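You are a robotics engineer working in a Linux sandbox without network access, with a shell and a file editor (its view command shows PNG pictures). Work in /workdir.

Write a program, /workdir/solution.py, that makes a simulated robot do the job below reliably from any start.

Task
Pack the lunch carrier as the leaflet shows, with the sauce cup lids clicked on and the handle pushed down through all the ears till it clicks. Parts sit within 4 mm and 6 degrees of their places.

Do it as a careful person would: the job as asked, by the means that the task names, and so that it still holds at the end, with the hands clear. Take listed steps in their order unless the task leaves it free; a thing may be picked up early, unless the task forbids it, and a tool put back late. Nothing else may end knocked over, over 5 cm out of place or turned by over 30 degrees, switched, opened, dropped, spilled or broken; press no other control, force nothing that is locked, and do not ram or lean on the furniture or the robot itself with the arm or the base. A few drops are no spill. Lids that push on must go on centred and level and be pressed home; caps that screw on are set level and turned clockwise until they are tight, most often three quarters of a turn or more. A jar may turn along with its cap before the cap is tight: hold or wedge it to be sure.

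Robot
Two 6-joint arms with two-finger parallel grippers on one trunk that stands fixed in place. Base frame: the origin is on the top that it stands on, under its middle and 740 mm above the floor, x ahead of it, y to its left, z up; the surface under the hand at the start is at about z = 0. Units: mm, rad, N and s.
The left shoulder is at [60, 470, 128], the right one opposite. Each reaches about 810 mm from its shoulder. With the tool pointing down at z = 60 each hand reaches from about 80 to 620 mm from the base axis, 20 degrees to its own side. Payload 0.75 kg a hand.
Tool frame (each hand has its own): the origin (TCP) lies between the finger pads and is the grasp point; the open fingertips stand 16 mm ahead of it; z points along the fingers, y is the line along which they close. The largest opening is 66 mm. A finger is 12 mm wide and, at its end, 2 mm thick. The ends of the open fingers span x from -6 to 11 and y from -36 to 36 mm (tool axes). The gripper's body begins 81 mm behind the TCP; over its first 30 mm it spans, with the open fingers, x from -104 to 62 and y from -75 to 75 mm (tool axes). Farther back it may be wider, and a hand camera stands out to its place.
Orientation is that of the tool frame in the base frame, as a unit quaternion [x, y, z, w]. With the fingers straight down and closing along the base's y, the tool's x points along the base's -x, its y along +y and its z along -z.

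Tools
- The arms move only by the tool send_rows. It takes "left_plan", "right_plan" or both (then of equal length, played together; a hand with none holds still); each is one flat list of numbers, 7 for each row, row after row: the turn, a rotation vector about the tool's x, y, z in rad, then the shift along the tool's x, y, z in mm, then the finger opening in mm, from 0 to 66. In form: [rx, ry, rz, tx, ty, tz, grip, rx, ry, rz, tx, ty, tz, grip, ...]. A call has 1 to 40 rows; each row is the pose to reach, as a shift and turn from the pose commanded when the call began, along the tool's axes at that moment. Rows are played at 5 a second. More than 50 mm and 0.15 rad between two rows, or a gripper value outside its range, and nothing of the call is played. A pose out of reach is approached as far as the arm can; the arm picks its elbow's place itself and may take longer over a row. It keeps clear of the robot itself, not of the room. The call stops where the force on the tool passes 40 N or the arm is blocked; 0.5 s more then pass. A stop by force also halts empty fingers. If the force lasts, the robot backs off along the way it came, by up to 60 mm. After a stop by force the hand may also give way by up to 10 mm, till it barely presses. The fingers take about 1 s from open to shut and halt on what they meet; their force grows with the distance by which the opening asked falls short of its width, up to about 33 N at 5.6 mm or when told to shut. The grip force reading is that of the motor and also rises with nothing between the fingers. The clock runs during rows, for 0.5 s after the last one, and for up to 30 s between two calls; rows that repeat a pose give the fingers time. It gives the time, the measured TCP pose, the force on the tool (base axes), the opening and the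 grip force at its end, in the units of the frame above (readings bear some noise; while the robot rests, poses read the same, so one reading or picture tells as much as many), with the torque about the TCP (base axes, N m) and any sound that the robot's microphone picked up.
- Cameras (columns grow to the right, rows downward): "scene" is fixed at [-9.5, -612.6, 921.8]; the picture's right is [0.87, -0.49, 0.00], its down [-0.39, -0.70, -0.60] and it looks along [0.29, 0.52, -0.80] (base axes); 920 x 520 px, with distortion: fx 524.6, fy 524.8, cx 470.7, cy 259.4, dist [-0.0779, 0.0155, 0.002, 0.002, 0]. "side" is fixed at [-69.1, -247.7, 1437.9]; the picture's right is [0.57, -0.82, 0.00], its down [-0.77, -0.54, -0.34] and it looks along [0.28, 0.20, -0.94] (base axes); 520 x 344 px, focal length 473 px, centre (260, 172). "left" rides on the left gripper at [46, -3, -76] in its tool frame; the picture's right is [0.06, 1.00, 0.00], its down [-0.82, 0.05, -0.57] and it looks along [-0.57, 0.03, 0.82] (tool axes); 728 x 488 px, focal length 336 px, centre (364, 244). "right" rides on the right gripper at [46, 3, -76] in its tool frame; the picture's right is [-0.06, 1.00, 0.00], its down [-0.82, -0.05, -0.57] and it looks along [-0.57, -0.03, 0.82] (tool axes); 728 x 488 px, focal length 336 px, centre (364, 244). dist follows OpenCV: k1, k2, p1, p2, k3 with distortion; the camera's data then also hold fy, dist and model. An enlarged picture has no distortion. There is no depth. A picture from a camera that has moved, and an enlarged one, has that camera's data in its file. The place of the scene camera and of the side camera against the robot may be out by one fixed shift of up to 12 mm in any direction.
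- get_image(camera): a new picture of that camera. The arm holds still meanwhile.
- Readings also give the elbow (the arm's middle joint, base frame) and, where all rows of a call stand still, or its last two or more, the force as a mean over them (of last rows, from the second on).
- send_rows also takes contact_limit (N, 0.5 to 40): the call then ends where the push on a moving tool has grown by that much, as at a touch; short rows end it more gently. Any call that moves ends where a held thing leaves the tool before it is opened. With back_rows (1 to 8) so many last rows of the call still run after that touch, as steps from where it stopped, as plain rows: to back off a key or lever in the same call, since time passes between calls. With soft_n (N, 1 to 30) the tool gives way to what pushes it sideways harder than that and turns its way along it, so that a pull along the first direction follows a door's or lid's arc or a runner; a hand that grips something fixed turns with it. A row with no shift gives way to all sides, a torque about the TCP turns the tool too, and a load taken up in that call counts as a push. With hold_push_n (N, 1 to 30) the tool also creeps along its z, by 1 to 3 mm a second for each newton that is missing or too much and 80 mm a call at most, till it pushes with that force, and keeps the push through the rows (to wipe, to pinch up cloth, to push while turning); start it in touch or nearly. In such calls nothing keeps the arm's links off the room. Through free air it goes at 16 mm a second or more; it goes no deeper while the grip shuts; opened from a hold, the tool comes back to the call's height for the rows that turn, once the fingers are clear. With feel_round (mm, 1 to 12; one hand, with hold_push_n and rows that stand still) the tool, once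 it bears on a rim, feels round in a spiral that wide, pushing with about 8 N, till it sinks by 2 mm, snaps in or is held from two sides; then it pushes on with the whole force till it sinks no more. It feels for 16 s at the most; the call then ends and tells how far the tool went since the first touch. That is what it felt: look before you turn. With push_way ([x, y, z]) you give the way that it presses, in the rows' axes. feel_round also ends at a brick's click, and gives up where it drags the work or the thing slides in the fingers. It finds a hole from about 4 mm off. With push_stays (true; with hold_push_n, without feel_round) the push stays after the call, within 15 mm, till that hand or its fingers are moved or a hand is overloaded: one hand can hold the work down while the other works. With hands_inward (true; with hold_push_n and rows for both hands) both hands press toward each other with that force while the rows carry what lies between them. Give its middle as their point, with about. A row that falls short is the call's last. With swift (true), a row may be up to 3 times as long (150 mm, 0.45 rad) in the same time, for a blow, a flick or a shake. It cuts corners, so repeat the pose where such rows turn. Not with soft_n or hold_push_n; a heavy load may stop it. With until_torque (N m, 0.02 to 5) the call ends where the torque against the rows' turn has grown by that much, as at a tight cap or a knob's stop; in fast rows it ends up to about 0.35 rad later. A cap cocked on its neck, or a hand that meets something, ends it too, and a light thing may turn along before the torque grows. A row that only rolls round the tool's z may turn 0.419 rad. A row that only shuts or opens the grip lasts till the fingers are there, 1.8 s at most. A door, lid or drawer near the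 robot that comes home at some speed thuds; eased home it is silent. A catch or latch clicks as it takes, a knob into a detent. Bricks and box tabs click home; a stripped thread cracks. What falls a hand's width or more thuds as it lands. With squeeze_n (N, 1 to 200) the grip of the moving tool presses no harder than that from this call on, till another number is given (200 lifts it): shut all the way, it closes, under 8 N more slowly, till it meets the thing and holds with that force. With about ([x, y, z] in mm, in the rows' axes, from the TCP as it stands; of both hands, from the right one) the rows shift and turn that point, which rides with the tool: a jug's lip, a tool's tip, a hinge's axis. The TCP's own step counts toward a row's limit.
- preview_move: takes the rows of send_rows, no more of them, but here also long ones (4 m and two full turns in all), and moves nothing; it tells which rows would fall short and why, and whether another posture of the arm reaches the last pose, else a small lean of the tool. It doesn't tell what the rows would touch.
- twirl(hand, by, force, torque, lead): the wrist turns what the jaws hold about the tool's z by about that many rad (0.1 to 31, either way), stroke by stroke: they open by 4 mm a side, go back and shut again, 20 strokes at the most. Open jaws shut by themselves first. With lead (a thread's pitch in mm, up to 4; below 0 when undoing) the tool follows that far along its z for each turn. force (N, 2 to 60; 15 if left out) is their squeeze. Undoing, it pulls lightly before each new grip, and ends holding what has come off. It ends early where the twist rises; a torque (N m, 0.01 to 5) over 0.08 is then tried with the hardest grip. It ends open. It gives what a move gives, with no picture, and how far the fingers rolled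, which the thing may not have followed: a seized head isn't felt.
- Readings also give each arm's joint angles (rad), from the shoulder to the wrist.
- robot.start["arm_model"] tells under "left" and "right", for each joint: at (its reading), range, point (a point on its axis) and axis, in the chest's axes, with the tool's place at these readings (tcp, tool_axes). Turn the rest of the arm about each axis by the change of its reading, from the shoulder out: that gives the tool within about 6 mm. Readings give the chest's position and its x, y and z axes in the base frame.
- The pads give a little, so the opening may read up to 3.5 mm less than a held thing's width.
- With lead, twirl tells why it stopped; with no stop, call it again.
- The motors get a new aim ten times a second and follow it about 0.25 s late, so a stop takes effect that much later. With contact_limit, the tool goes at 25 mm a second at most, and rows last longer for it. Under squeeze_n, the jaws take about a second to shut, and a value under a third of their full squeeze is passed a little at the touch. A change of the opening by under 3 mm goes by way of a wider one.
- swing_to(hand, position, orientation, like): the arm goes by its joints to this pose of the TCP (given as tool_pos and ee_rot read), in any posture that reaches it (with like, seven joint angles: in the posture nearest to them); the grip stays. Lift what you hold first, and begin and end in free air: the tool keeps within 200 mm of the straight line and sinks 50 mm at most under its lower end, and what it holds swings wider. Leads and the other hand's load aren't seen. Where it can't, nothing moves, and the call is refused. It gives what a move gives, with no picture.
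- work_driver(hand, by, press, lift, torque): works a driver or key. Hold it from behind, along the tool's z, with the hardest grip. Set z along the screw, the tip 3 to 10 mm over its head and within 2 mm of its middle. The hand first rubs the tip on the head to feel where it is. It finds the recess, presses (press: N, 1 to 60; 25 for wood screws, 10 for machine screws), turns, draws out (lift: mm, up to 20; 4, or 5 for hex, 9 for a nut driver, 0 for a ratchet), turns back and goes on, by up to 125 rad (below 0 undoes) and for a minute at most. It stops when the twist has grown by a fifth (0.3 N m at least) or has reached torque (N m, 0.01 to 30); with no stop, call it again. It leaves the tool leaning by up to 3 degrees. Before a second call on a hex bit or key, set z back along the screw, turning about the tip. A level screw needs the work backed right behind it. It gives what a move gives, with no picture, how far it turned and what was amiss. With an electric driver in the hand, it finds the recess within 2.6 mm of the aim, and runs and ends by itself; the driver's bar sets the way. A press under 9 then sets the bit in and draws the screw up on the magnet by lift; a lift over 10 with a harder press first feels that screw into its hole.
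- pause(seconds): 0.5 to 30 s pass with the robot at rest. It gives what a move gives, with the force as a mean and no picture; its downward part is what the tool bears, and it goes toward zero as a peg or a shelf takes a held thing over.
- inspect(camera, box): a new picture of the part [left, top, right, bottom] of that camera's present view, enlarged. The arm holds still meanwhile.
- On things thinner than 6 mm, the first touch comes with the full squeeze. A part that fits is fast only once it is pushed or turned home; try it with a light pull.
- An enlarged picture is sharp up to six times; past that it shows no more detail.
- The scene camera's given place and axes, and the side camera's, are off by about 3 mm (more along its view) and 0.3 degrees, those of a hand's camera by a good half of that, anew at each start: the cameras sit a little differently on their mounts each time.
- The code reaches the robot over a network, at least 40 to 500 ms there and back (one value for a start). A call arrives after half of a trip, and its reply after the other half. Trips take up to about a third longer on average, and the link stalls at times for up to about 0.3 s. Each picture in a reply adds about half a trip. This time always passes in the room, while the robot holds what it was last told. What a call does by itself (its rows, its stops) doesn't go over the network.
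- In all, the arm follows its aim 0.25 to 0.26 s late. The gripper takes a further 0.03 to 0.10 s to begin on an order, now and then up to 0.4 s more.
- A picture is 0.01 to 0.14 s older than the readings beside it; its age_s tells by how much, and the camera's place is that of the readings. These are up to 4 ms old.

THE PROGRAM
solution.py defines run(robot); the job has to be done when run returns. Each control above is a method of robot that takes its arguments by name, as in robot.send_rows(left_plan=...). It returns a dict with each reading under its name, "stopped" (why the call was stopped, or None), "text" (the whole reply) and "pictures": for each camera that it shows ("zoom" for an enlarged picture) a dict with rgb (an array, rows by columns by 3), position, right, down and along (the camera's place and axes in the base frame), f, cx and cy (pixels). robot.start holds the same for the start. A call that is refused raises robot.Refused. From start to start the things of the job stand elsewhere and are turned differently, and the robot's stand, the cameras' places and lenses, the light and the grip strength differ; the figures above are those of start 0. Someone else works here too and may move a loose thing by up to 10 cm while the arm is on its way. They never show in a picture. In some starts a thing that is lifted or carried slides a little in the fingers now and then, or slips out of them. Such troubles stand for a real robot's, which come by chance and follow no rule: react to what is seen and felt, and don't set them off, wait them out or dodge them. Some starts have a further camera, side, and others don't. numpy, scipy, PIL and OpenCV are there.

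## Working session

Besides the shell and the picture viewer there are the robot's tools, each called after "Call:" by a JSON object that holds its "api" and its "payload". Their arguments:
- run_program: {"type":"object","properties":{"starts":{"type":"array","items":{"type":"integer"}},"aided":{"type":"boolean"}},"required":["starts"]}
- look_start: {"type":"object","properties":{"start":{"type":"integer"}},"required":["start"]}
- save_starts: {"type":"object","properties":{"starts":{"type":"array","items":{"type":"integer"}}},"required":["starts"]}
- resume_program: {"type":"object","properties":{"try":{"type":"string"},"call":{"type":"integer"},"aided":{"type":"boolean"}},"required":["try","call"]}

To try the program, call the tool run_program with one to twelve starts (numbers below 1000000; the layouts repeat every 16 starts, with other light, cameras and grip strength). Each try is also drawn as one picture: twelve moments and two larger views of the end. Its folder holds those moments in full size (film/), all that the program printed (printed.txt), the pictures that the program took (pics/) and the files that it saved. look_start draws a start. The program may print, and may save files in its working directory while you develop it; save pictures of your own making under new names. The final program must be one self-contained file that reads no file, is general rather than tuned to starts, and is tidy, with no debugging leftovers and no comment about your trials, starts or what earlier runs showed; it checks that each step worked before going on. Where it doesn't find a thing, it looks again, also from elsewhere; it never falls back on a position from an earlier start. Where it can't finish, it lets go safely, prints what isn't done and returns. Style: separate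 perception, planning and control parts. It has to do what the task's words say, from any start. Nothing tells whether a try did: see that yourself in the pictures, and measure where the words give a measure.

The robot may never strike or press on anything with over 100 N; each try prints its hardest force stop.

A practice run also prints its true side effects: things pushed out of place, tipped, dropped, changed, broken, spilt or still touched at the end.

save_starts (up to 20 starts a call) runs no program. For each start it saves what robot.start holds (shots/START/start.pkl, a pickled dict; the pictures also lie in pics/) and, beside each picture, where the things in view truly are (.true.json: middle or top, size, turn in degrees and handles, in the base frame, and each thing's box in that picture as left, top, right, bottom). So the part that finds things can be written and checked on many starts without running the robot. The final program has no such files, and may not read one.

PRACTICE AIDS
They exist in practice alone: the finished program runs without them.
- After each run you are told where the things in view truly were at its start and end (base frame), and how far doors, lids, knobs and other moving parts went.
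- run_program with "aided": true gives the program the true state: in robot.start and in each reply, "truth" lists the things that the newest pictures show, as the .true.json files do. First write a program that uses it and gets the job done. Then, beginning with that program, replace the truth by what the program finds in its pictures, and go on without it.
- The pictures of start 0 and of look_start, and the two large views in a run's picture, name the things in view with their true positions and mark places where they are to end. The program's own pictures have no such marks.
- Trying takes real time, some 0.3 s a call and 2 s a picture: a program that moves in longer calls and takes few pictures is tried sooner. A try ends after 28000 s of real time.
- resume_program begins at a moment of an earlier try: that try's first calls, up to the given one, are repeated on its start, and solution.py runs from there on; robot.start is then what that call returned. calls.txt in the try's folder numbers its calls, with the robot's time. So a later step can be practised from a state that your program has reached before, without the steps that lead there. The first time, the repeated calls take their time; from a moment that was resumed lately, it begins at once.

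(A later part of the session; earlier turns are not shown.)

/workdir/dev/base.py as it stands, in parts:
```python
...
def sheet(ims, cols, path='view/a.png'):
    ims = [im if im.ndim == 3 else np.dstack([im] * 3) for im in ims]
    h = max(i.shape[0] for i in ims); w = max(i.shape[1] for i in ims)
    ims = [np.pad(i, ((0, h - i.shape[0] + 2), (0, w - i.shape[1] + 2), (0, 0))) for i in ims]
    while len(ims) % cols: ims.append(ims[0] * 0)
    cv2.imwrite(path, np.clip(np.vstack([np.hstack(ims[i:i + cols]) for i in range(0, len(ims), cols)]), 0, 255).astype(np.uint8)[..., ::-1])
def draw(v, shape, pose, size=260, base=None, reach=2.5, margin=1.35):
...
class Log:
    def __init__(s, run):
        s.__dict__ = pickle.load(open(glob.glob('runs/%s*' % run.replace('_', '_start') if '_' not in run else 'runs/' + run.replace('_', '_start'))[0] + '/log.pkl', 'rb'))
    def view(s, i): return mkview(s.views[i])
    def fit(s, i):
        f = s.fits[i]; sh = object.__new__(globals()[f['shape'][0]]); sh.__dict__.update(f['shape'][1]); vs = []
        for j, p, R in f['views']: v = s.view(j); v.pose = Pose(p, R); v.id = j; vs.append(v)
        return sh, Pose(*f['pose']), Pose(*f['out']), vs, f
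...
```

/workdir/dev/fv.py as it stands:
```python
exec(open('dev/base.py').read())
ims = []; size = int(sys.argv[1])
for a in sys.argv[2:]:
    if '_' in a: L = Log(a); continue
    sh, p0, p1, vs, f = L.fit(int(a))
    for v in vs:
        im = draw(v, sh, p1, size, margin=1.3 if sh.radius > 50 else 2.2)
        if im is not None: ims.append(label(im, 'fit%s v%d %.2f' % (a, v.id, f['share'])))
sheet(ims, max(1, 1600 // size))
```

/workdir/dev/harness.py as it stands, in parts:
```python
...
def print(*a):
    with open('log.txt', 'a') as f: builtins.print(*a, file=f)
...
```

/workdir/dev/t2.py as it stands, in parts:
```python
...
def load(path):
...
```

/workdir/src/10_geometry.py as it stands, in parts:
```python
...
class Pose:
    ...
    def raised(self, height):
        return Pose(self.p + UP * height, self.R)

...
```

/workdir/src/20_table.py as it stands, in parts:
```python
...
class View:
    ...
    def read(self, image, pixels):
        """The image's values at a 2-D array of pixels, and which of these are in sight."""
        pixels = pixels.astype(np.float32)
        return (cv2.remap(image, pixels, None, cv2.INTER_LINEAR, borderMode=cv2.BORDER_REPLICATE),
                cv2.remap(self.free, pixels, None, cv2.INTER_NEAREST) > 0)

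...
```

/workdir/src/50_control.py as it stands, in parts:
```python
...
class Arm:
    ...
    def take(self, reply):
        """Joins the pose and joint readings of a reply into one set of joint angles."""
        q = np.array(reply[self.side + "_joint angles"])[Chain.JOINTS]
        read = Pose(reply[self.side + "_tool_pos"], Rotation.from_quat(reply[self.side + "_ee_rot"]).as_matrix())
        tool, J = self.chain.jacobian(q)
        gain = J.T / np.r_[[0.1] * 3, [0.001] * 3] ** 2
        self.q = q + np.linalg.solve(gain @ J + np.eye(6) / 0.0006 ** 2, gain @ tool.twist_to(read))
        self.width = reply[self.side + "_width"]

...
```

```bash
cd /workdir && awk '/STEP 6/,/STEP 10/' runs/012_start7/log.txt | cut -c1-330
```

```text
STEP 6 cream tin after call 168 t=278 real 397 cpu 18
   fit68 Tin v1 share 0.95 moved [-0.2 -0.3  0.2] [ 0.  -0.  -0.2] -> [157.3 136.   -0. ]
   go #172 miss [-1.1  0.6  0.7]
   fit69 Tin v1 share 1.00 moved [0.1 0.  0.2] [-0.  -0.   0.3] -> [157.4 136.    0.2]
   fit70 Tin v2 share 0.97 moved [-0.1 -0.   0.1] [-0.  -0.  -0.1] -> [157.3 136.    0.3]
   go #175 miss [ 0.6 -0.3  0.1]
   go #176 miss [-0.2  0.6 -0.4]
   grip #177 left width 1.6 force 32.1
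   go #178 miss [-0.7 -0.  -0.4]
   fit71 Tin v2 share 0.81 moved [-0.5  0.2  0.1] [-1.1  0.1 -0.6] -> [ 1.7  0.2 37.5]
   fit72 Tin v2 share 0.74 moved [ 0.5 -0.5  0. ] [-0.  -0.   0.2] -> [229.1 -15.   -0. ]
   fit73 CupLid v2 share 0.69 moved [-0.3  1.1  0. ] [-0.  0. -0.] -> [217.8 -38.6  30.2]
   go #183 miss [ 0.9  0.8 -1.1]
   go #184 miss [-1.1 -0.3  0.7]
   go #185 miss [ 0.1 -0.7 -0. ]
   fit74 Tin v2 share 0.82 moved [ 0.1  0.  -0. ] [ 0.1 -0.2  0.4] -> [ 1.8  0.2 37.5]
   go #189 miss [-0.2 -0.3  2.8] held [228.7 -15.9  46.1] yaw -19.9 tilt [-0.1  0.1]
   grip #190 left width 15.2 force 0.0
   go #191 miss [ 0.1  0.7 -1.6]
   fit75 Tin v2 share 0.87 moved [-0.1  0.2 -0.1] [ 0.  -0.  -0.3] -> [228.6 -15.7  46.2]
  TRUE teal tin [ 0.  0. 26.] yaw 0 tilt 0; cream tin [ 0.  0. 72.] yaw 0 tilt 0; sauce cup [ -0.8 -26.9  23. ] yaw -15 tilt 0; sauce cup [ 2.1 26.3 23. ] yaw -3 tilt 0; sauce cup lid [ -0.8 -26.9  36. ] yaw -1 tilt 0; sauce cup lid [ 2.1 26.3 36. ] yaw 52 tilt 0
  SEEN teal tin [-0.   0.9 -0. ] yaw 0.3; cream tin [ 0.   0.  46.2] yaw 0.0; sauce cup lid [ 0.3 27.6 30.4] yaw -89.3; sauce cup lid [ -2.5 -25.1  30.2] yaw -90.0; sauce cup [ 0.3 27.6  7.4] yaw -89.3; sauce cup [ -2.5 -25.1   7.2] yaw -90.0
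STEP 7 spring roll after call 195 t=326 real 463 cpu 19
   fit76 Roll v1 share 0.99 moved [ 1.7 -2.  -4.4] [-0.  -0.   1.8] -> [ 272.1 -284.3   -1.1]
   go #202 miss [0.5 1.8 1.1]
   fit77 Roll v1 share 0.00 moved [0. 0. 0.] [0. 0. 0.] -> [ 272.1 -284.3   -1.1]
   fit78 Roll v1 share 0.00 moved [0. 0. 0.] [0. 0. 0.] -> [ 272.1 -284.3   -1.1]
   fit79 Roll v1 share 0.99 moved [-0.9  0.1 -0. ] [-0.   0.   6.1] -> [ 281.1 -254.2   -0. ]
   fit80 Roll v1 share 1.00 moved [ 0.3 -0.1 -1.2] [-0.  -0.   0.3] -> [ 281.4 -254.3   -1.2]
   fit81 Roll v1 share 0.99 moved [-2.8  1.3 -0.6] [ 0.   0.  -0.1] -> [ 278.6 -253.    -1.9]
   go #212 miss [-0.3  0.2  0.8]
   fit82 Roll v1 share 0.96 moved [ 1.1 -0.7  2.7] [ 0.   0.  -0.2] -> [ 279.7 -253.6    0.9]
   fit83 Roll v2 share 0.92 moved [-0.5  0.4 -0.7] [0.  0.  0.1] -> [ 279.2 -253.3    0.1]
   go #215 miss [-1.7  1.4 -0.7]
   go #216 miss [ 0.6  0.1 -0.1]
   grip #217 right width 29.6 force 9.9
   go #218 miss [ 1.  -0.1  0.3]
   fit84 Roll v2 share 0.77 moved [ 1.5  0.3 -3.8] [-1.8 -0.1  0.5] -> [ 2.7  0.3 19.5]
   fit85 Tin v2 share 0.97 moved [ 0.  -0.1  0.1] [ 0.   0.  -0.5] -> [228.6 -15.8  46.2]
   go #224 miss [-0.4 -1.7 -2.8]
   go #225 miss [ 0.6  0.2 -0.2]
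   fit86 PackedRoll v1 share 0.79 moved [-0.6 -0.3  0.1] [-0.  -0.3 -0.1] -> [ 2.1  0.  19.6]
   go #229 miss [-0.6 -0.6 -0.6] held [237.4   5.7  63.6] yaw -20.6 tilt [-0.4  0.3]
   grip #230 right width 30.8 force 0.1
   go #231 miss [-0.2  0.1 -0.5]
   fit87 Tin v2 share 0.66 moved [ 0.1 -2.   0.6] [-0.  -0.  -0.2] -> [228.7 -17.8  46.8]
   fit88 PackedRoll v2 share 0.82 moved [0.2 1.2 1.2] [-0.  -0.  -0.3] -> [237.8   4.9  54.5]
  TRUE teal tin [ 0.3 -0.9 26. ] yaw 0 tilt 0; cream tin [ 0.  0. 74.] yaw 0 tilt 3; sauce cup [  0.4 -27.5  23. ] yaw -15 tilt 0; sauce cup [ 2.1 26.3 23. ] yaw -3 tilt 0; spring roll [  0.  -23.4  67. ] yaw 0 tilt 3; sauce cup lid [  0.4 -27.5  36. ] yaw -1 tilt 0; sauce cup lid [ 2.1 26.3 36. ] yaw 53 tilt 0
  SEEN teal tin [-0.   0.9 -0. ] yaw 0.3; cream tin [ 0.   0.  46.8] yaw 0.0; sauce cup lid [ 0.3 27.6 30.4] yaw -89.3; sauce cup lid [ -2.5 -25.1  30.2] yaw -90.0; sauce cup [ 0.3 27.6  7.4] yaw -89.3; sauce cup [ -2.5 -25.1   7.2] yaw -90.0; spring roll [ 0.5 24.4 54.5] yaw -0.3
STEP 8 spring roll after call 235 t=402 real 558 cpu 21
   fit89 Roll v1 share 1.00 moved [-0.1 -0.4  0.3] [0.  0.  0.2] -> [  75.5 -266.3    1.4]
   go #239 miss [-0.2  0.1  1.6]
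   fit90 Roll v1 share 0.99 moved [ 0.1 -0.  -0.6] [0. 0. 0.] -> [  75.6 -266.4    0.9]
   fit91 Roll v2 share 0.99 moved [-0.  -0.   0.1] [ 0.  0. -0.] -> [  75.6 -266.4    1. ]
   go #242 miss [-0.2  0.8  0.5]
   go #243 miss [-1.  -0.5 -0.8]
   grip #244 right width 29.6 force 9.6
   go #245 miss [0.4 0.8 0.3]
   fit92 Roll v2 share 0.89 moved [-0.5  0.6  1. ] [-4.   0.   0.7] -> [ 1.2  0.6 24.9]
   fit93 Tin v2 share 0.71 moved [-0.6  0.2  0.4] [-0.   0.  -0.3] -> [228.1 -17.6  47.2]
   fit94 PackedRoll v2 share 0.87 moved [-0.1 -0.9 -0.2] [-0.  -0.   1.8] -> [237.3   4.1  54.3]
   go #250 miss [ 0.3 -0.1 -2. ]
   go #251 miss [-0.1 -0.3 -0.3]
   fit95 PackedRoll v1 share 0.88 moved [ 0.1  0.8 -1. ] [ 0.7  1.8 -0.3] -> [ 1.2  1.4 23.9]
   go #255 miss [0.3 0.6 0.2] held [220.2 -38.7  65.5] yaw -20.9 tilt [ 1.8 -0. ]
   grip #256 right width 34.3 force 0.1
   go #257 miss [-0.6 -0.3 -3.5]
   fit96 Tin v2 share 0.67 moved [0.8 2.  0.3] [-0.  -0.  -0.1] -> [229.  -15.7  47.6]
   fit97 PackedRoll v2 share 0.82 moved [0.4 0.5 0.5] [-0.   0.  -1.4] -> [238.5   6.6  54.8]
   fit98 PackedRoll v2 share 0.69 moved [ 0.3 -3.6  0.2] [ 0.  -0.   0.7] -> [221.3 -40.4  54.4]
  TRUE teal tin [ 0.7 -1.9 26. ] yaw 1 tilt 0; cream tin [ 0.  0. 74.] yaw 0 tilt 3; sauce cup [  0.3 -28.8  23. ] yaw -15 tilt 0; spring roll [-1.1 25.3 70. ] yaw 1 tilt 3; sauce cup [ 2.  25.4 23. ] yaw -3 tilt 0; spring roll [ -0.5 -23.8  67. ] yaw 0 tilt 3; sauce cup lid [  0.3 -28.8  36. ] yaw -1 tilt 0; sauce cup lid [ 2. 
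  SEEN teal tin [-0.   0.9 -0. ] yaw 0.3; cream tin [ 0.   0.  47.6] yaw 0.0; sauce cup lid [ 0.3 27.6 30.4] yaw -89.3; sauce cup lid [ -2.5 -25.1  30.2] yaw -90.0; sauce cup [ 0.3 27.6  7.4] yaw -89.3; sauce cup [ -2.5 -25.1   7.2] yaw -90.0; spring roll [ 0.8 24.2 54.8] yaw 0.1; spring roll [  1.8 -25.8  54.4] yaw 0.9
STEP 9 yellow tin after call 261 t=443 real 621 cpu 22
   fit99 Tin v1 share 0.85 moved [-0.3  0.5  0.2] [-0.  -0.   0.1] -> [373.5 118.3   0.3]
   go #268 miss [ 0.6  0.9 -2.5]
   fit100 Tin v1 share 0.98 moved [ 0.3 -0.5  0. ] [ 0.  0. -0.] -> [373.9 117.8   0.3]
   fit101 Tin v2 share 0.89 moved [-0.1  0.3  0.1] [-0.  -0.   0.2] -> [373.8 118.1   0.4]
   go #271 miss [-0.1  0.5 -0.4]
   go #272 miss [-0.7 -0.1  0.2]
   grip #273 left width 2.0 force 32.2
   go #274 miss [-0.2  1.1 -5.4]
   fit102 Tin v2 share 0.88 moved [-0.6  1.5  0.9] [-1.4  0.1  0.4] -> [  1.6 -57.7  49. ]
   fit103 Tin v2 share 0.83 moved [-0.6  1.3 -0. ] [-0.   0.   1.5] -> [228.3 -14.4  47.5]
   fit104 PackedRoll v2 share 0.91 moved [-0.5 -3.2 -0.1] [-0.  -0.   0.2] -> [236.8   4.9  54.7]
   go #279 miss [ 1.1  0.1 -0.8]
   go #280 miss [-0.5  0.5 -1.1]
   fit105 Tin v2 share 0.90 moved [-0.1 -0.   0.1] [ 0.  -0.1 -0.1] -> [  1.5 -57.8  49.1]
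   go #284 miss [ 0.1 -0.4  0.1]
   fit106 Tin v2 share 0.91 moved [ 0.3 -0.  -0. ] [-0.   0.   0.1] -> [  1.8 -57.8  49. ]
   go #288 miss [ 0.2 -0.5  3.1] held [227.9 -15.2  94. ] yaw -20.2 tilt [-0.   0.1]
   grip #289 left width 13.7 force 0.1
   go #290 miss [-0.7  1.1 -0.2]
   fit107 Tin v2 share 0.57 moved [0.1 0.9 0.1] [-0.  -0.  -0.2] -> [228.1 -14.3  94. ]
  TRUE teal tin [-0.3  0.9 26. ] yaw 0 tilt 0; cream tin [ 0.3 -0.9 74. ] yaw 0 tilt 3; yellow tin [  0.   0. 120.] yaw 0 tilt 3; sauce cup [ 0.5 27.9 23. ] yaw -15 tilt 0; spring roll [  1.  -26.2  70. ] yaw 0 tilt 3; sauce cup [ -2.1 -26.3  23. ] yaw -3 tilt 0; spring roll [ 1.3 22.8 67. ] yaw 0 tilt 3; sauce cup lid [ 0.5 27.
  SEEN teal tin [ 0.1  1.8 -0. ] yaw 0.8; yellow tin [ 0.  0. 94.] yaw 0.0; cream tin [ 0.1  0.9 47.5] yaw 0.5; sauce cup lid [ 0.2 28.5 30.4] yaw -88.8; sauce cup lid [ -2.2 -24.2  30.2] yaw -89.5; sauce cup [ 0.2 28.5  7.4] yaw -88.8; sauce cup [ -2.2 -24.2   7.2] yaw -89.5; spring roll [ 1.4 22.  54.7] yaw 0.8; spring roll [ 
STEP 10 tin lid after call 294 t=498 real 702 cpu 23
```

```bash
cd /workdir && cat > dev/ev.py <<'E'
# events: things moving while not near a closed hand; in-hand slides
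exec(open('dev/base.py').read())
for run in sys.argv[1:]:
  for d in sorted(glob.glob('runs/%s*' % run)):
    L = pickle.load(open(d + '/log.pkl', 'rb'))['log']; prev = None; print(d)
    for n, name, kw, r in L:
        if 'time' not in r or not r.get('truth'): continue
        tr = r['truth']
        if r.get('stopped'): print('  #%d t=%.0f' % (n, r['time']), r['stopped'][:70], [l for l in r['text'].split('\n') if 'heard' in l])
        if prev:
            for t in tr:
                old = [p for p in prev if p['name'] == t['name']]
                if len(old) < len([p for p in tr if p['name'] == t['name']]): continue
                if t['name'] in ('sauce cup', 'sauce cup lid', 'spring roll') and len(old) < 2: continue
                o = min(old, key=lambda p: np.linalg.norm(np.subtract(p['centre'], t['centre'])))
                dd = np.linalg.norm(np.subtract(o['centre'], t['centre']))
                near = min(np.linalg.norm(np.subtract(r[s + '_tool_pos'], t['centre'])) for s in ('left', 'right'))
                if dd > 6 and near > 95: print('  #%d t=%.0f %s %s -> %s hand %.0f' % (n, r['time'], t['name'], o['centre'], t['centre'], near))
        keep = [p for p in (prev or []) if len([t for t in tr if t['name'] == p['name']]) < len([t for t in prev if t['name'] == p['name']])]
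        prev = tr + keep
E
python3 dev/ev.py 011 012
```

```text
runs/011_start13
  #204 t=396 stopped in row 10 (right hand): the held thing left the tool; the comm []
runs/011_start2
runs/012_start2
runs/012_start3
runs/012_start4
  #220 t=467 stopped in row 9 (right hand): the held thing left the tool; the comma []
runs/012_start5
  #74 t=117 stopped in row 11 (left hand): the held thing left the tool; the comma []
  #74 t=117 sauce cup [332.0, 238.0, 60.0] -> [251.0, 176.0, 16.0] hand 150
runs/012_start7
runs/012_start8
```

```bash
cd /workdir && for s in 2 3 4 7 8; do echo == $s; awk '/STEP 3/,/STEP 7/' runs/012_start$s/log.txt | grep -E 'TRUE|SEEN' | sed -e 's/yaw [-0-9.]*//g; s/tilt 0//g; s/sauce //g; s/teal tin[^;]*;//; s/  */ /g' | cut -c1-200; done; awk '/STEP 4/,/STEP 6/' runs/012_start7/log.txt | cut -c1-130 | grep -v -E 'TRUE|SEEN'
```

```text
== 2
 TRUE cup [ 1.2 -27.9 23. ] ; cup [ 0.7 28.5 23. ] 
 SEEN cup [-0.5 27.6 7.5] ; cup [ -1. -28.3 7.5] 
 TRUE cup [ 1.5 -28.8 23. ] ; cup [ 0.7 28.5 23. ] ; cup lid [ 1.5 -28.8 36. ] 
 SEEN cup lid [-0.6 28.8 30.2] ; cup [-0.6 28.8 7.2] ; cup [ -1. -28.2 7.6] 
 TRUE cup [ 1.5 -28.8 23. ] ; cup [ 0.4 29.4 23. ] ; cup lid [ 0.4 29.4 36. ] ; cup lid [ 1.5 -28.8 36. ] 
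 SEEN cup lid [-0.7 28.6 30.1] ; cup lid [ 0.2 -30. 30.5] ; cup [-0.7 28.6 7.1] ; cup [ 0.2 -30. 7.5] 
 TRUE cream tin [ 0. 0. 72.] ; cup [ 0.7 -27.9 23. ] ; cup [ 0.7 30.4 23. ] ; cup lid [ 0.7 30.4 36. ] ; cup lid [ 0.7 -27.9 36. ] 
 SEEN cream tin [ 0. 0. 46.3] ; cup lid [ 0. -27.6 30.1] ; cup lid [-0.4 29.9 30.5] ; cup [ 0. -27.6 7.1] ; cup [-0.4 29.9 7.5] 
== 3
 TRUE cup [ 0. 27.9 23. ] ; cup [ -0.6 -29.1 23. ] 
 SEEN cup [ 0.5 29.3 6.9] ; cup [ 0.5 -28.1 6.9] 
 TRUE cup [ 0. 27.9 23. ] ; cup [ 0.1 -31. 23. ] ; cup lid [ 0.1 -31. 36. ] 
 SEEN cup lid [ 0.3 32.3 29.9] ; cup [ 0.3 32.3 6.9] ; cup [ 0.6 -27.8 6.9] 
 TRUE cup [ 1. 28.2 23. ] ; cup [ 0.5 -31.9 23. ] ; cup lid [ 0.5 -31.9 36. ] ; cup lid [ 1. 28.2 36. ] 
 SEEN cup lid [ 0.4 32.3 29.8] ; cup lid [ -0.3 -27.7 29.9] ; cup [ 0.4 32.3 6.8] ; cup [ -0.3 -27.7 6.9] 
 TRUE cream tin [ 0. 0. 72.] ; cup [-0.3 28.8 23. ] ; cup [ -1.2 -30.4 23. ] ; cup lid [ -1.2 -30.4 36. ] ; cup lid [-0.3 28.8 36. ] 
 SEEN cream tin [ 0. 0. 45.7] ; cup lid [ -1.5 -29.9 29.9] ; cup lid [ 0.2 28.3 29.9] ; cup [ -1.5 -29.9 6.9] ; cup [ 0.2 28.3 6.9] 
== 4
 TRUE cup [ 1.4 -28.2 23. ] ; cup [ 0.5 28.6 23. ] 
 SEEN cup [-0.8 27.7 7.3] ; cup [ -0.5 -28.8 6.9] 
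 TRUE cup [ 2.2 -27.1 23. ] ; cup [ 0.5 28.6 23. ] ; cup lid [ 2.2 -27.1 36. ] 
 SEEN cup lid [-1.9 26.7 30.2] ; cup [-1.9 26.7 7.2] ; cup [ -0.5 -28.7 7. ] 
 TRUE cup [ 2.2 -27.1 23. ] ; cup [ 0.7 27.6 23. ] ; cup lid [ 0.7 27.6 36. ] ; cup lid [ 2.2 -27.1 36. ] 
 SEEN cup lid [-1.7 26.8 30.2] ; cup lid [ -0.6 -28.3 29.7] ; cup [-1.7 26.8 7.2] ; cup [ -0.6 -28.3 6.7] 
 TRUE cream tin [ 0. 0. 72.] ; cup [ 2.2 -27.1 23. ] ; cup [ 0.7 27.6 23. ] ; cup lid [ 0.7 27.6 36. ] ; cup lid [ 2.2 -27.1 36. ] 
 SEEN cream tin [ 0. 0. 45.9] ; cup lid [-2.3 27.2 30.2] ; cup lid [ -1.6 -27.7 29.7] ; cup [-2.3 27.2 7.2] ; cup [ -1.6 -27.7 6.7] 
== 7
 TRUE cup [ 0.5 27.9 23. ] ; cup [ -0.5 -27.9 23. ] 
 SEEN cup [ 0.2 27.2 7.6] ; cup [ -1.2 -28.8 7.3] 
 TRUE cup [ 0.8 26.9 23. ] ; cup [ -0.5 -27.9 23. ] ; cup lid [ 0.8 26.9 36. ] 
 SEEN cup lid [ 0.4 26.7 30.5] ; cup [ 0.4 26.7 7.5] ; cup [ -1.1 -28.8 7.4] 
 TRUE cup [ 0.8 26.9 23. ] ; cup [ -2.1 -26.3 23. ] ; cup lid [ 0.8 26.9 36. ] ; cup lid [ -2.1 -26.3 36. ] 
 SEEN cup lid [ 0.4 26.7 30.4] ; cup lid [ -2. -26.9 30.2] ; cup [ 0.4 26.7 7.4] ; cup [ -2. -26.9 7.2] 
 TRUE cream tin [ 0. 0. 72.] ; cup [ -0.8 -26.9 23. ] ; cup [ 2.1 26.3 23. ] ; cup lid [ -0.8 -26.9 36. ] ; cup lid [ 2.1 26.3 36. ] 
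 SEEN cream tin [ 0. 0. 46.2] ; cup lid [ 0.3 27.6 30.4] ; cup lid [ -2.5 -25.1 30.2] ; cup [ 0.3 27.6 7.4] ; cup [ -2.5 -25.1 7.2] 
== 8
 TRUE cup [-1. 27.8 23. ] ; cup [ 0. -28.2 23. ] 
 SEEN cup [-0.8 28.1 7.3] ; cup [ 0.3 -27.9 7.3] 
 TRUE cup [-1. 27.8 23. ] ; cup [ 1.3 -28.8 23. ] ; cup lid [ 1.3 -28.8 36. ] 
 SEEN cup lid [-2.1 28.9 30. ] ; cup [-2.1 28.9 7. ] ; cup [ 0.3 -27.8 7.3] 
 TRUE cup [ 0.5 29.5 23. ] ; cup [ 2.3 -28.4 23. ] ; cup lid [ 0.5 29.5 36. ] ; cup lid [ 2.3 -28.4 36. ] 
 SEEN cup lid [-2.3 28.6 29.8] ; cup lid [ -0.1 -28.8 30. ] ; cup [-2.3 28.6 6.8] ; cup [ -0.1 -28.8 7. ] 
 TRUE cream tin [ 0. 0. 72.] ; cup [ -0.6 -30.5 23. ] ; cup [-1.4 27.5 23. ] ; cup lid [ -0.6 -30.5 36. ] ; cup lid [-1.4 27.5 36. ] 
 SEEN cream tin [ 0. 0. 46.] ; cup lid [ 1.9 -27. 29.8] ; cup lid [ 0.4 29.5 30. ] ; cup [ 1.9 -27. 6.8] ; cup [ 0.4 29.5 7. ] 
STEP 4 sauce cup lid after call 115 t=192 real 269 cpu 16
   fit46 CupLid v1 share 1.00 moved [ 0.1  0.1 -0.2] [0. 0. 0.] -> [394.6 289.2  -0.4]
   go #119 miss [ 0.2  1.7 -0.4]
   fit47 CupLid v1 share 1.00 moved [ 0.1 -0.1 -0.3] [0. 0. 0.] -> [394.7 289.2  -0.7]
   fit48 CupLid v2 share 1.00 moved [ 0.1 -0.  -0.3] [0. 0. 0.] -> [394.8 289.2  -1. ]
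   go #122 miss [-0.2  0.   0.6]
   go #123 miss [-0.4 -0.3 -0.6]
   grip #124 left width 49.1 force 31.8
   go #125 miss [ 0.2  0.9 -0.3]
   fit49 CupLid v2 share 0.97 moved [ 1.3 -0.3 -0.5] [-0.2  0.1  0. ] -> [ 2.8 -0.3 18.9]
   fit50 Tin v2 share 0.80 moved [ 0.2 -0.   0. ] [ 0.  -0.   0.1] -> [228.8 -14.9   0. ]
   fit51 PackedCup v2 share 1.00 moved [0.2 0.1 0. ] [ 0.  0. -0.] -> [238.3  10.8   7.7]
   fit52 PackedCup v2 share 0.86 moved [0.3 0.7 0. ] [ 0.  0. -0.] -> [218.3 -40.9   7.3]
   go #130 miss [-2.8 -1.5 -1.5]
   go #131 miss [0.8 0.5 1. ]
   go #132 miss [-0.5 -0.2 -2.2]
   fit53 CupLid v2 share 0.65 moved [ 0.6  0.9 -2.1] [ 0.5  5.9 -0. ] -> [ 3.4  0.7 16.9]
   #136 heard: snap
   go #136 miss [0.3 0.1 3.1] held [239.2  11.   32. ] yaw -109.2 tilt [-1.3 -5.7]
   grip #137 left width 56.2 force 0.2
   go #138 miss [-0.6  0.7  0.3]
   fit54 Tin v2 share 0.83 moved [-0.1  0.4 -0.1] [ 0.  -0.  -0.2] -> [228.7 -14.5  -0. ]
   fit55 CupLid v2 share 0.92 moved [-1.1 -0.8 -0.1] [ 0. -0.  0.] -> [238.1  10.5  30.5]
   fit56 PackedCup v2 share 1.00 moved [-0.2 -0.7  0.1] [ 0. -0. -0.] -> [217.9 -41.2   7.4]
STEP 5 sauce cup lid after call 142 t=238 real 337 cpu 17
   fit57 CupLid v1 share 1.00 moved [-0.1 -0.2 -0.1] [0. 0. 0.] -> [196.6 338.3  -0.2]
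   go #146 miss [1.2 1.1 1.9]
   fit58 CupLid v1 share 1.00 moved [ 0.1  0.2 -0.2] [0. 0. 0.] -> [196.6 338.5  -0.4]
   fit59 CupLid v2 share 1.00 moved [ 0.  -0.1 -0.2] [0. 0. 0.] -> [196.6 338.4  -0.6]
   go #149 miss [ 0.2 -1.4  1.5]
   go #150 miss [-1.1 -0.1 -1.1]
   grip #151 left width 49.5 force 32.0
   go #152 miss [ 0.9 -0.1 -0. ]
   fit60 CupLid v2 share 0.94 moved [ 0.5 -0.   0.1] [0.  0.4 0. ] -> [ 1.3 -0.  19.1]
   fit61 Tin v2 share 0.89 moved [ 0.  -0.1 -0.1] [-0.   0.   0.1] -> [228.7 -14.6  -0.1]
   fit62 CupLid v2 share 0.96 moved [ 0.   0.1 -0. ] [ 0.  0. -0.] -> [238.   10.5  30.5]
   fit63 PackedCup v2 share 1.00 moved [ 0.4  0.7 -0.1] [-0.  0. -0.] -> [218.4 -40.6   7.3]
   go #157 miss [-0.3 -0.6 -0.7]
   go #158 miss [-0.   0.6 -3.6]
   fit64 CupLid v2 share 0.55 moved [-0.4 -0.1 -0. ] [ 0.2  0.7 -0. ] -> [ 0.9 -0.2 19.1]
   #162 heard: snap
   go #162 miss [-0.6  0.5  1.5] held [217.5 -39.6  29.8] yaw -109.9 tilt [-0.3 -0.8]
   grip #163 left width 56.6 force 0.1
   go #164 miss [-0.2 -0.3 -2.3]
   fit65 Tin v2 share 0.81 moved [-0.2  0.1  0.1] [ 0.  -0.  -0.1] -> [228.5 -14.5  -0.1]
   fit66 CupLid v2 share 0.88 moved [ 0.  -0.2 -0. ] [ 0. -0.  0.] -> [237.9  10.4  30.4]
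   fit67 CupLid v2 share 0.71 moved [ 0.3  0.3 -0.1] [-0. -0.  0.] -> [217.5 -39.2  30.2]
STEP 6 cream tin after call 168 t=278 real 397 cpu 18
```

```bash
cd /workdir && awk '/STEP 4/,/STEP 5/' runs/012_start3/log.txt | cut -c1-130 | grep -v -E 'TRUE|SEEN' | tail -18; n=$(awk '/STEP 4/,/STEP 5/' runs/012_start3/log.txt | grep -B1 snap | head -1 | sed 's/ *fit\([0-9]*\).*/\1/'); python3 dev/fv.py 390 012_7 53 64 84 012_3 $n
```

```text
   fit49 CupLid v2 share 0.96 moved [ 0.  -0.3  0.6] [-0.2  0.2 -0. ] -> [ 2.5 -0.3 20.5]
   fit50 Tin v2 share 0.90 moved [-0.1  0.2 -0.3] [0. 0. 0.] -> [240.7  -8.7  -0.7]
   fit51 PackedCup v2 share 1.00 moved [ 0.1 -0.4 -0. ] [-0. -0.  0.] -> [229.8 -36.2   6.9]
   fit52 PackedCup v2 share 0.98 moved [ 0.  -0.2  0. ] [-0.  0.  0.] -> [250.4  17.5   6.9]
   go #130 miss [-1.7  0.6  0.8]
   go #131 miss [ 0.8  0.6 -0.1]
   go #132 miss [ 0.6  0.2 -2. ]
   fit53 CupLid v2 share 0.71 moved [-0.5 -0.1 -0.6] [ 0.5 -0.8 -0. ] -> [ 2.  -0.4 19.9]
   go #136 miss [-1.4 -1.7  4. ] held [228.7 -38.5  31.9] yaw -111.0 tilt [0.4 1.2]
   #137 heard: snap
   press #137 4 F [-0.9, 6.1, 7.8] tool [228.3 -40.3  50. ] held [228.7 -38.5  30.1] yaw -111.0 tilt [0.4 1. ]
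   press #138 -4 F [1.4, -5.3, 9.9] tool [228.3 -40.5  49.9] held [228.6 -38.6  30. ] yaw -111.0 tilt [0.6 0.9]
   grip #139 left width 56.5 force 0.1
   go #140 miss [-0.3 -0.1 -2. ]
   fit54 Tin v2 share 0.83 moved [-0.2 -0.4  0.1] [ 0.   0.  -0.2] -> [240.5  -9.1  -0.6]
   fit55 CupLid v2 share 0.92 moved [ 0.3 -0.1  0. ] [0. 0. 0.] -> [228.6 -39.1  29.9]
   fit56 PackedCup v2 share 1.00 moved [-0.2 -0.1  0. ] [-0.  0.  0.] -> [250.   17.    6.9]
STEP 5 sauce cup lid after call 144 t=233 real 351 cpu 17Traceback (most recent call last):
  File "/workdir/dev/fv.py", line 5, in <module>
    sh, p0, p1, vs, f = L.fit(int(a))
                              ~~~^^^
ValueError: invalid literal for int() with base 10: 'go'
```

View /workdir/view/a.png

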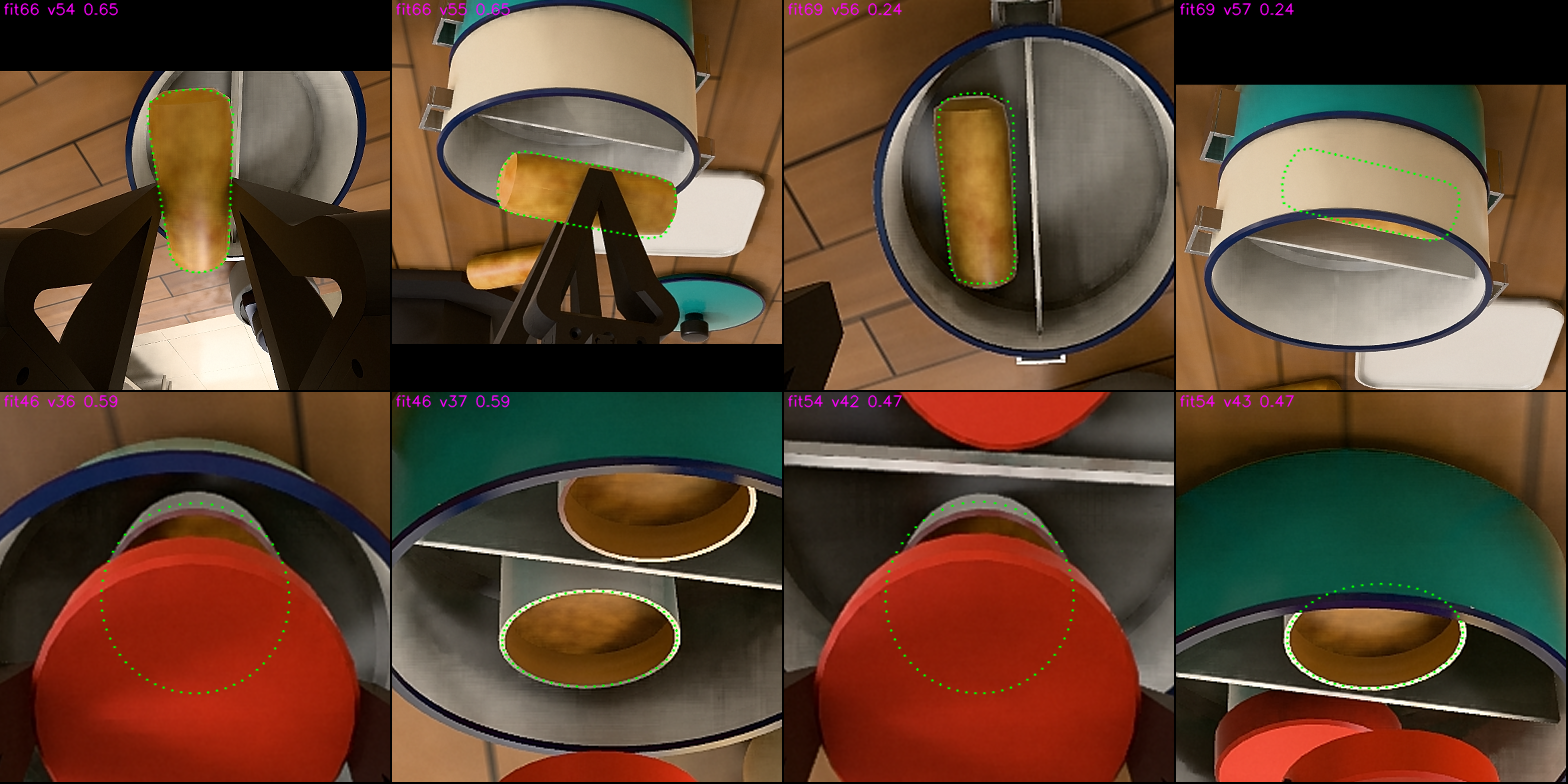

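```bash
cd /workdir && python3 dev/fv.py 390 012_7 53 64 82 87 107 012_3 53
```

```text
(no output)
```

View /workdir/view/a.png

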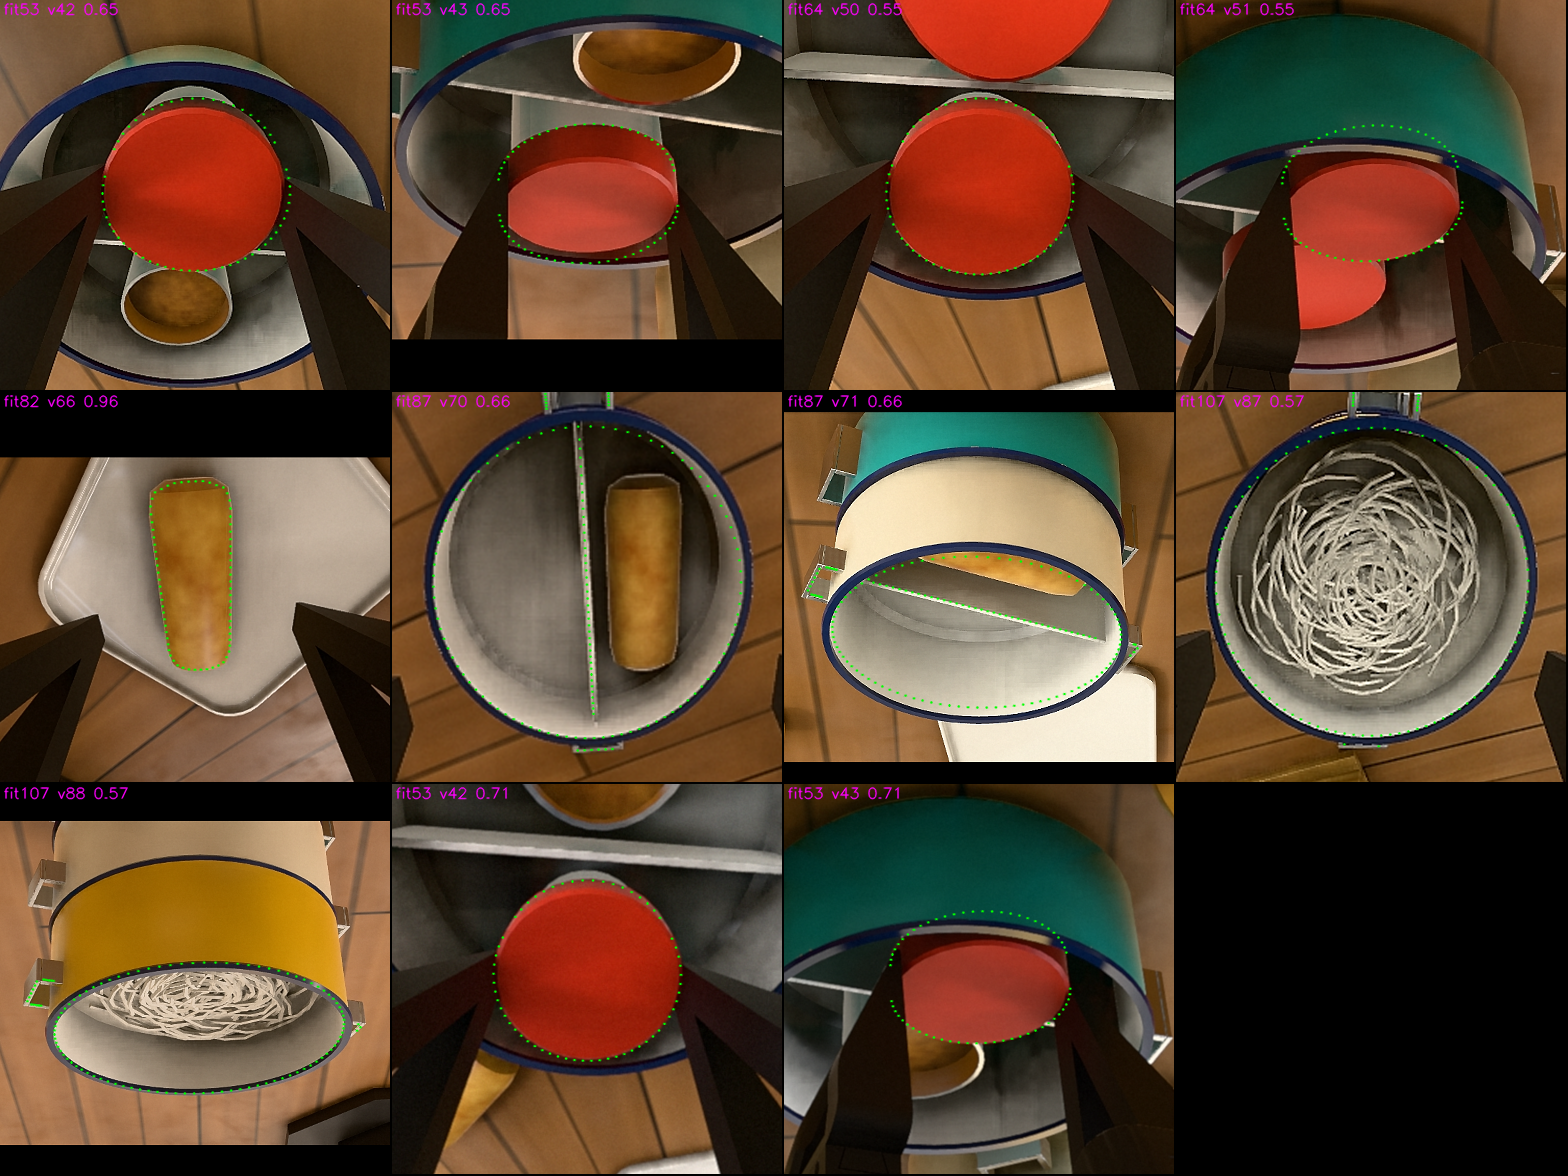

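```bash
cd /workdir && python3 - <<'E'
exec(open('dev/base.py').read())
L=Log('012_7'); sh,p0,p1,vs,f=L.fit(53); ims=[]
for v in vs:
    ims+= [draw(v,sh,p0,390,margin=2), draw(v,sh,p0,390,base='red',margin=2)]
sh,p0,p1,vs,f=L.fit(82)
for v in vs:
    ims+= [draw(v,sh,p1.raised(3.1),390,margin=1.5), draw(v,sh,p1.raised(3.1),390,base='crust',margin=1.5),draw(v,sh,p1.raised(3.1),390,base='warm',margin=1.5)]
sheet(ims,4)
E
```

```text
(no output)
```

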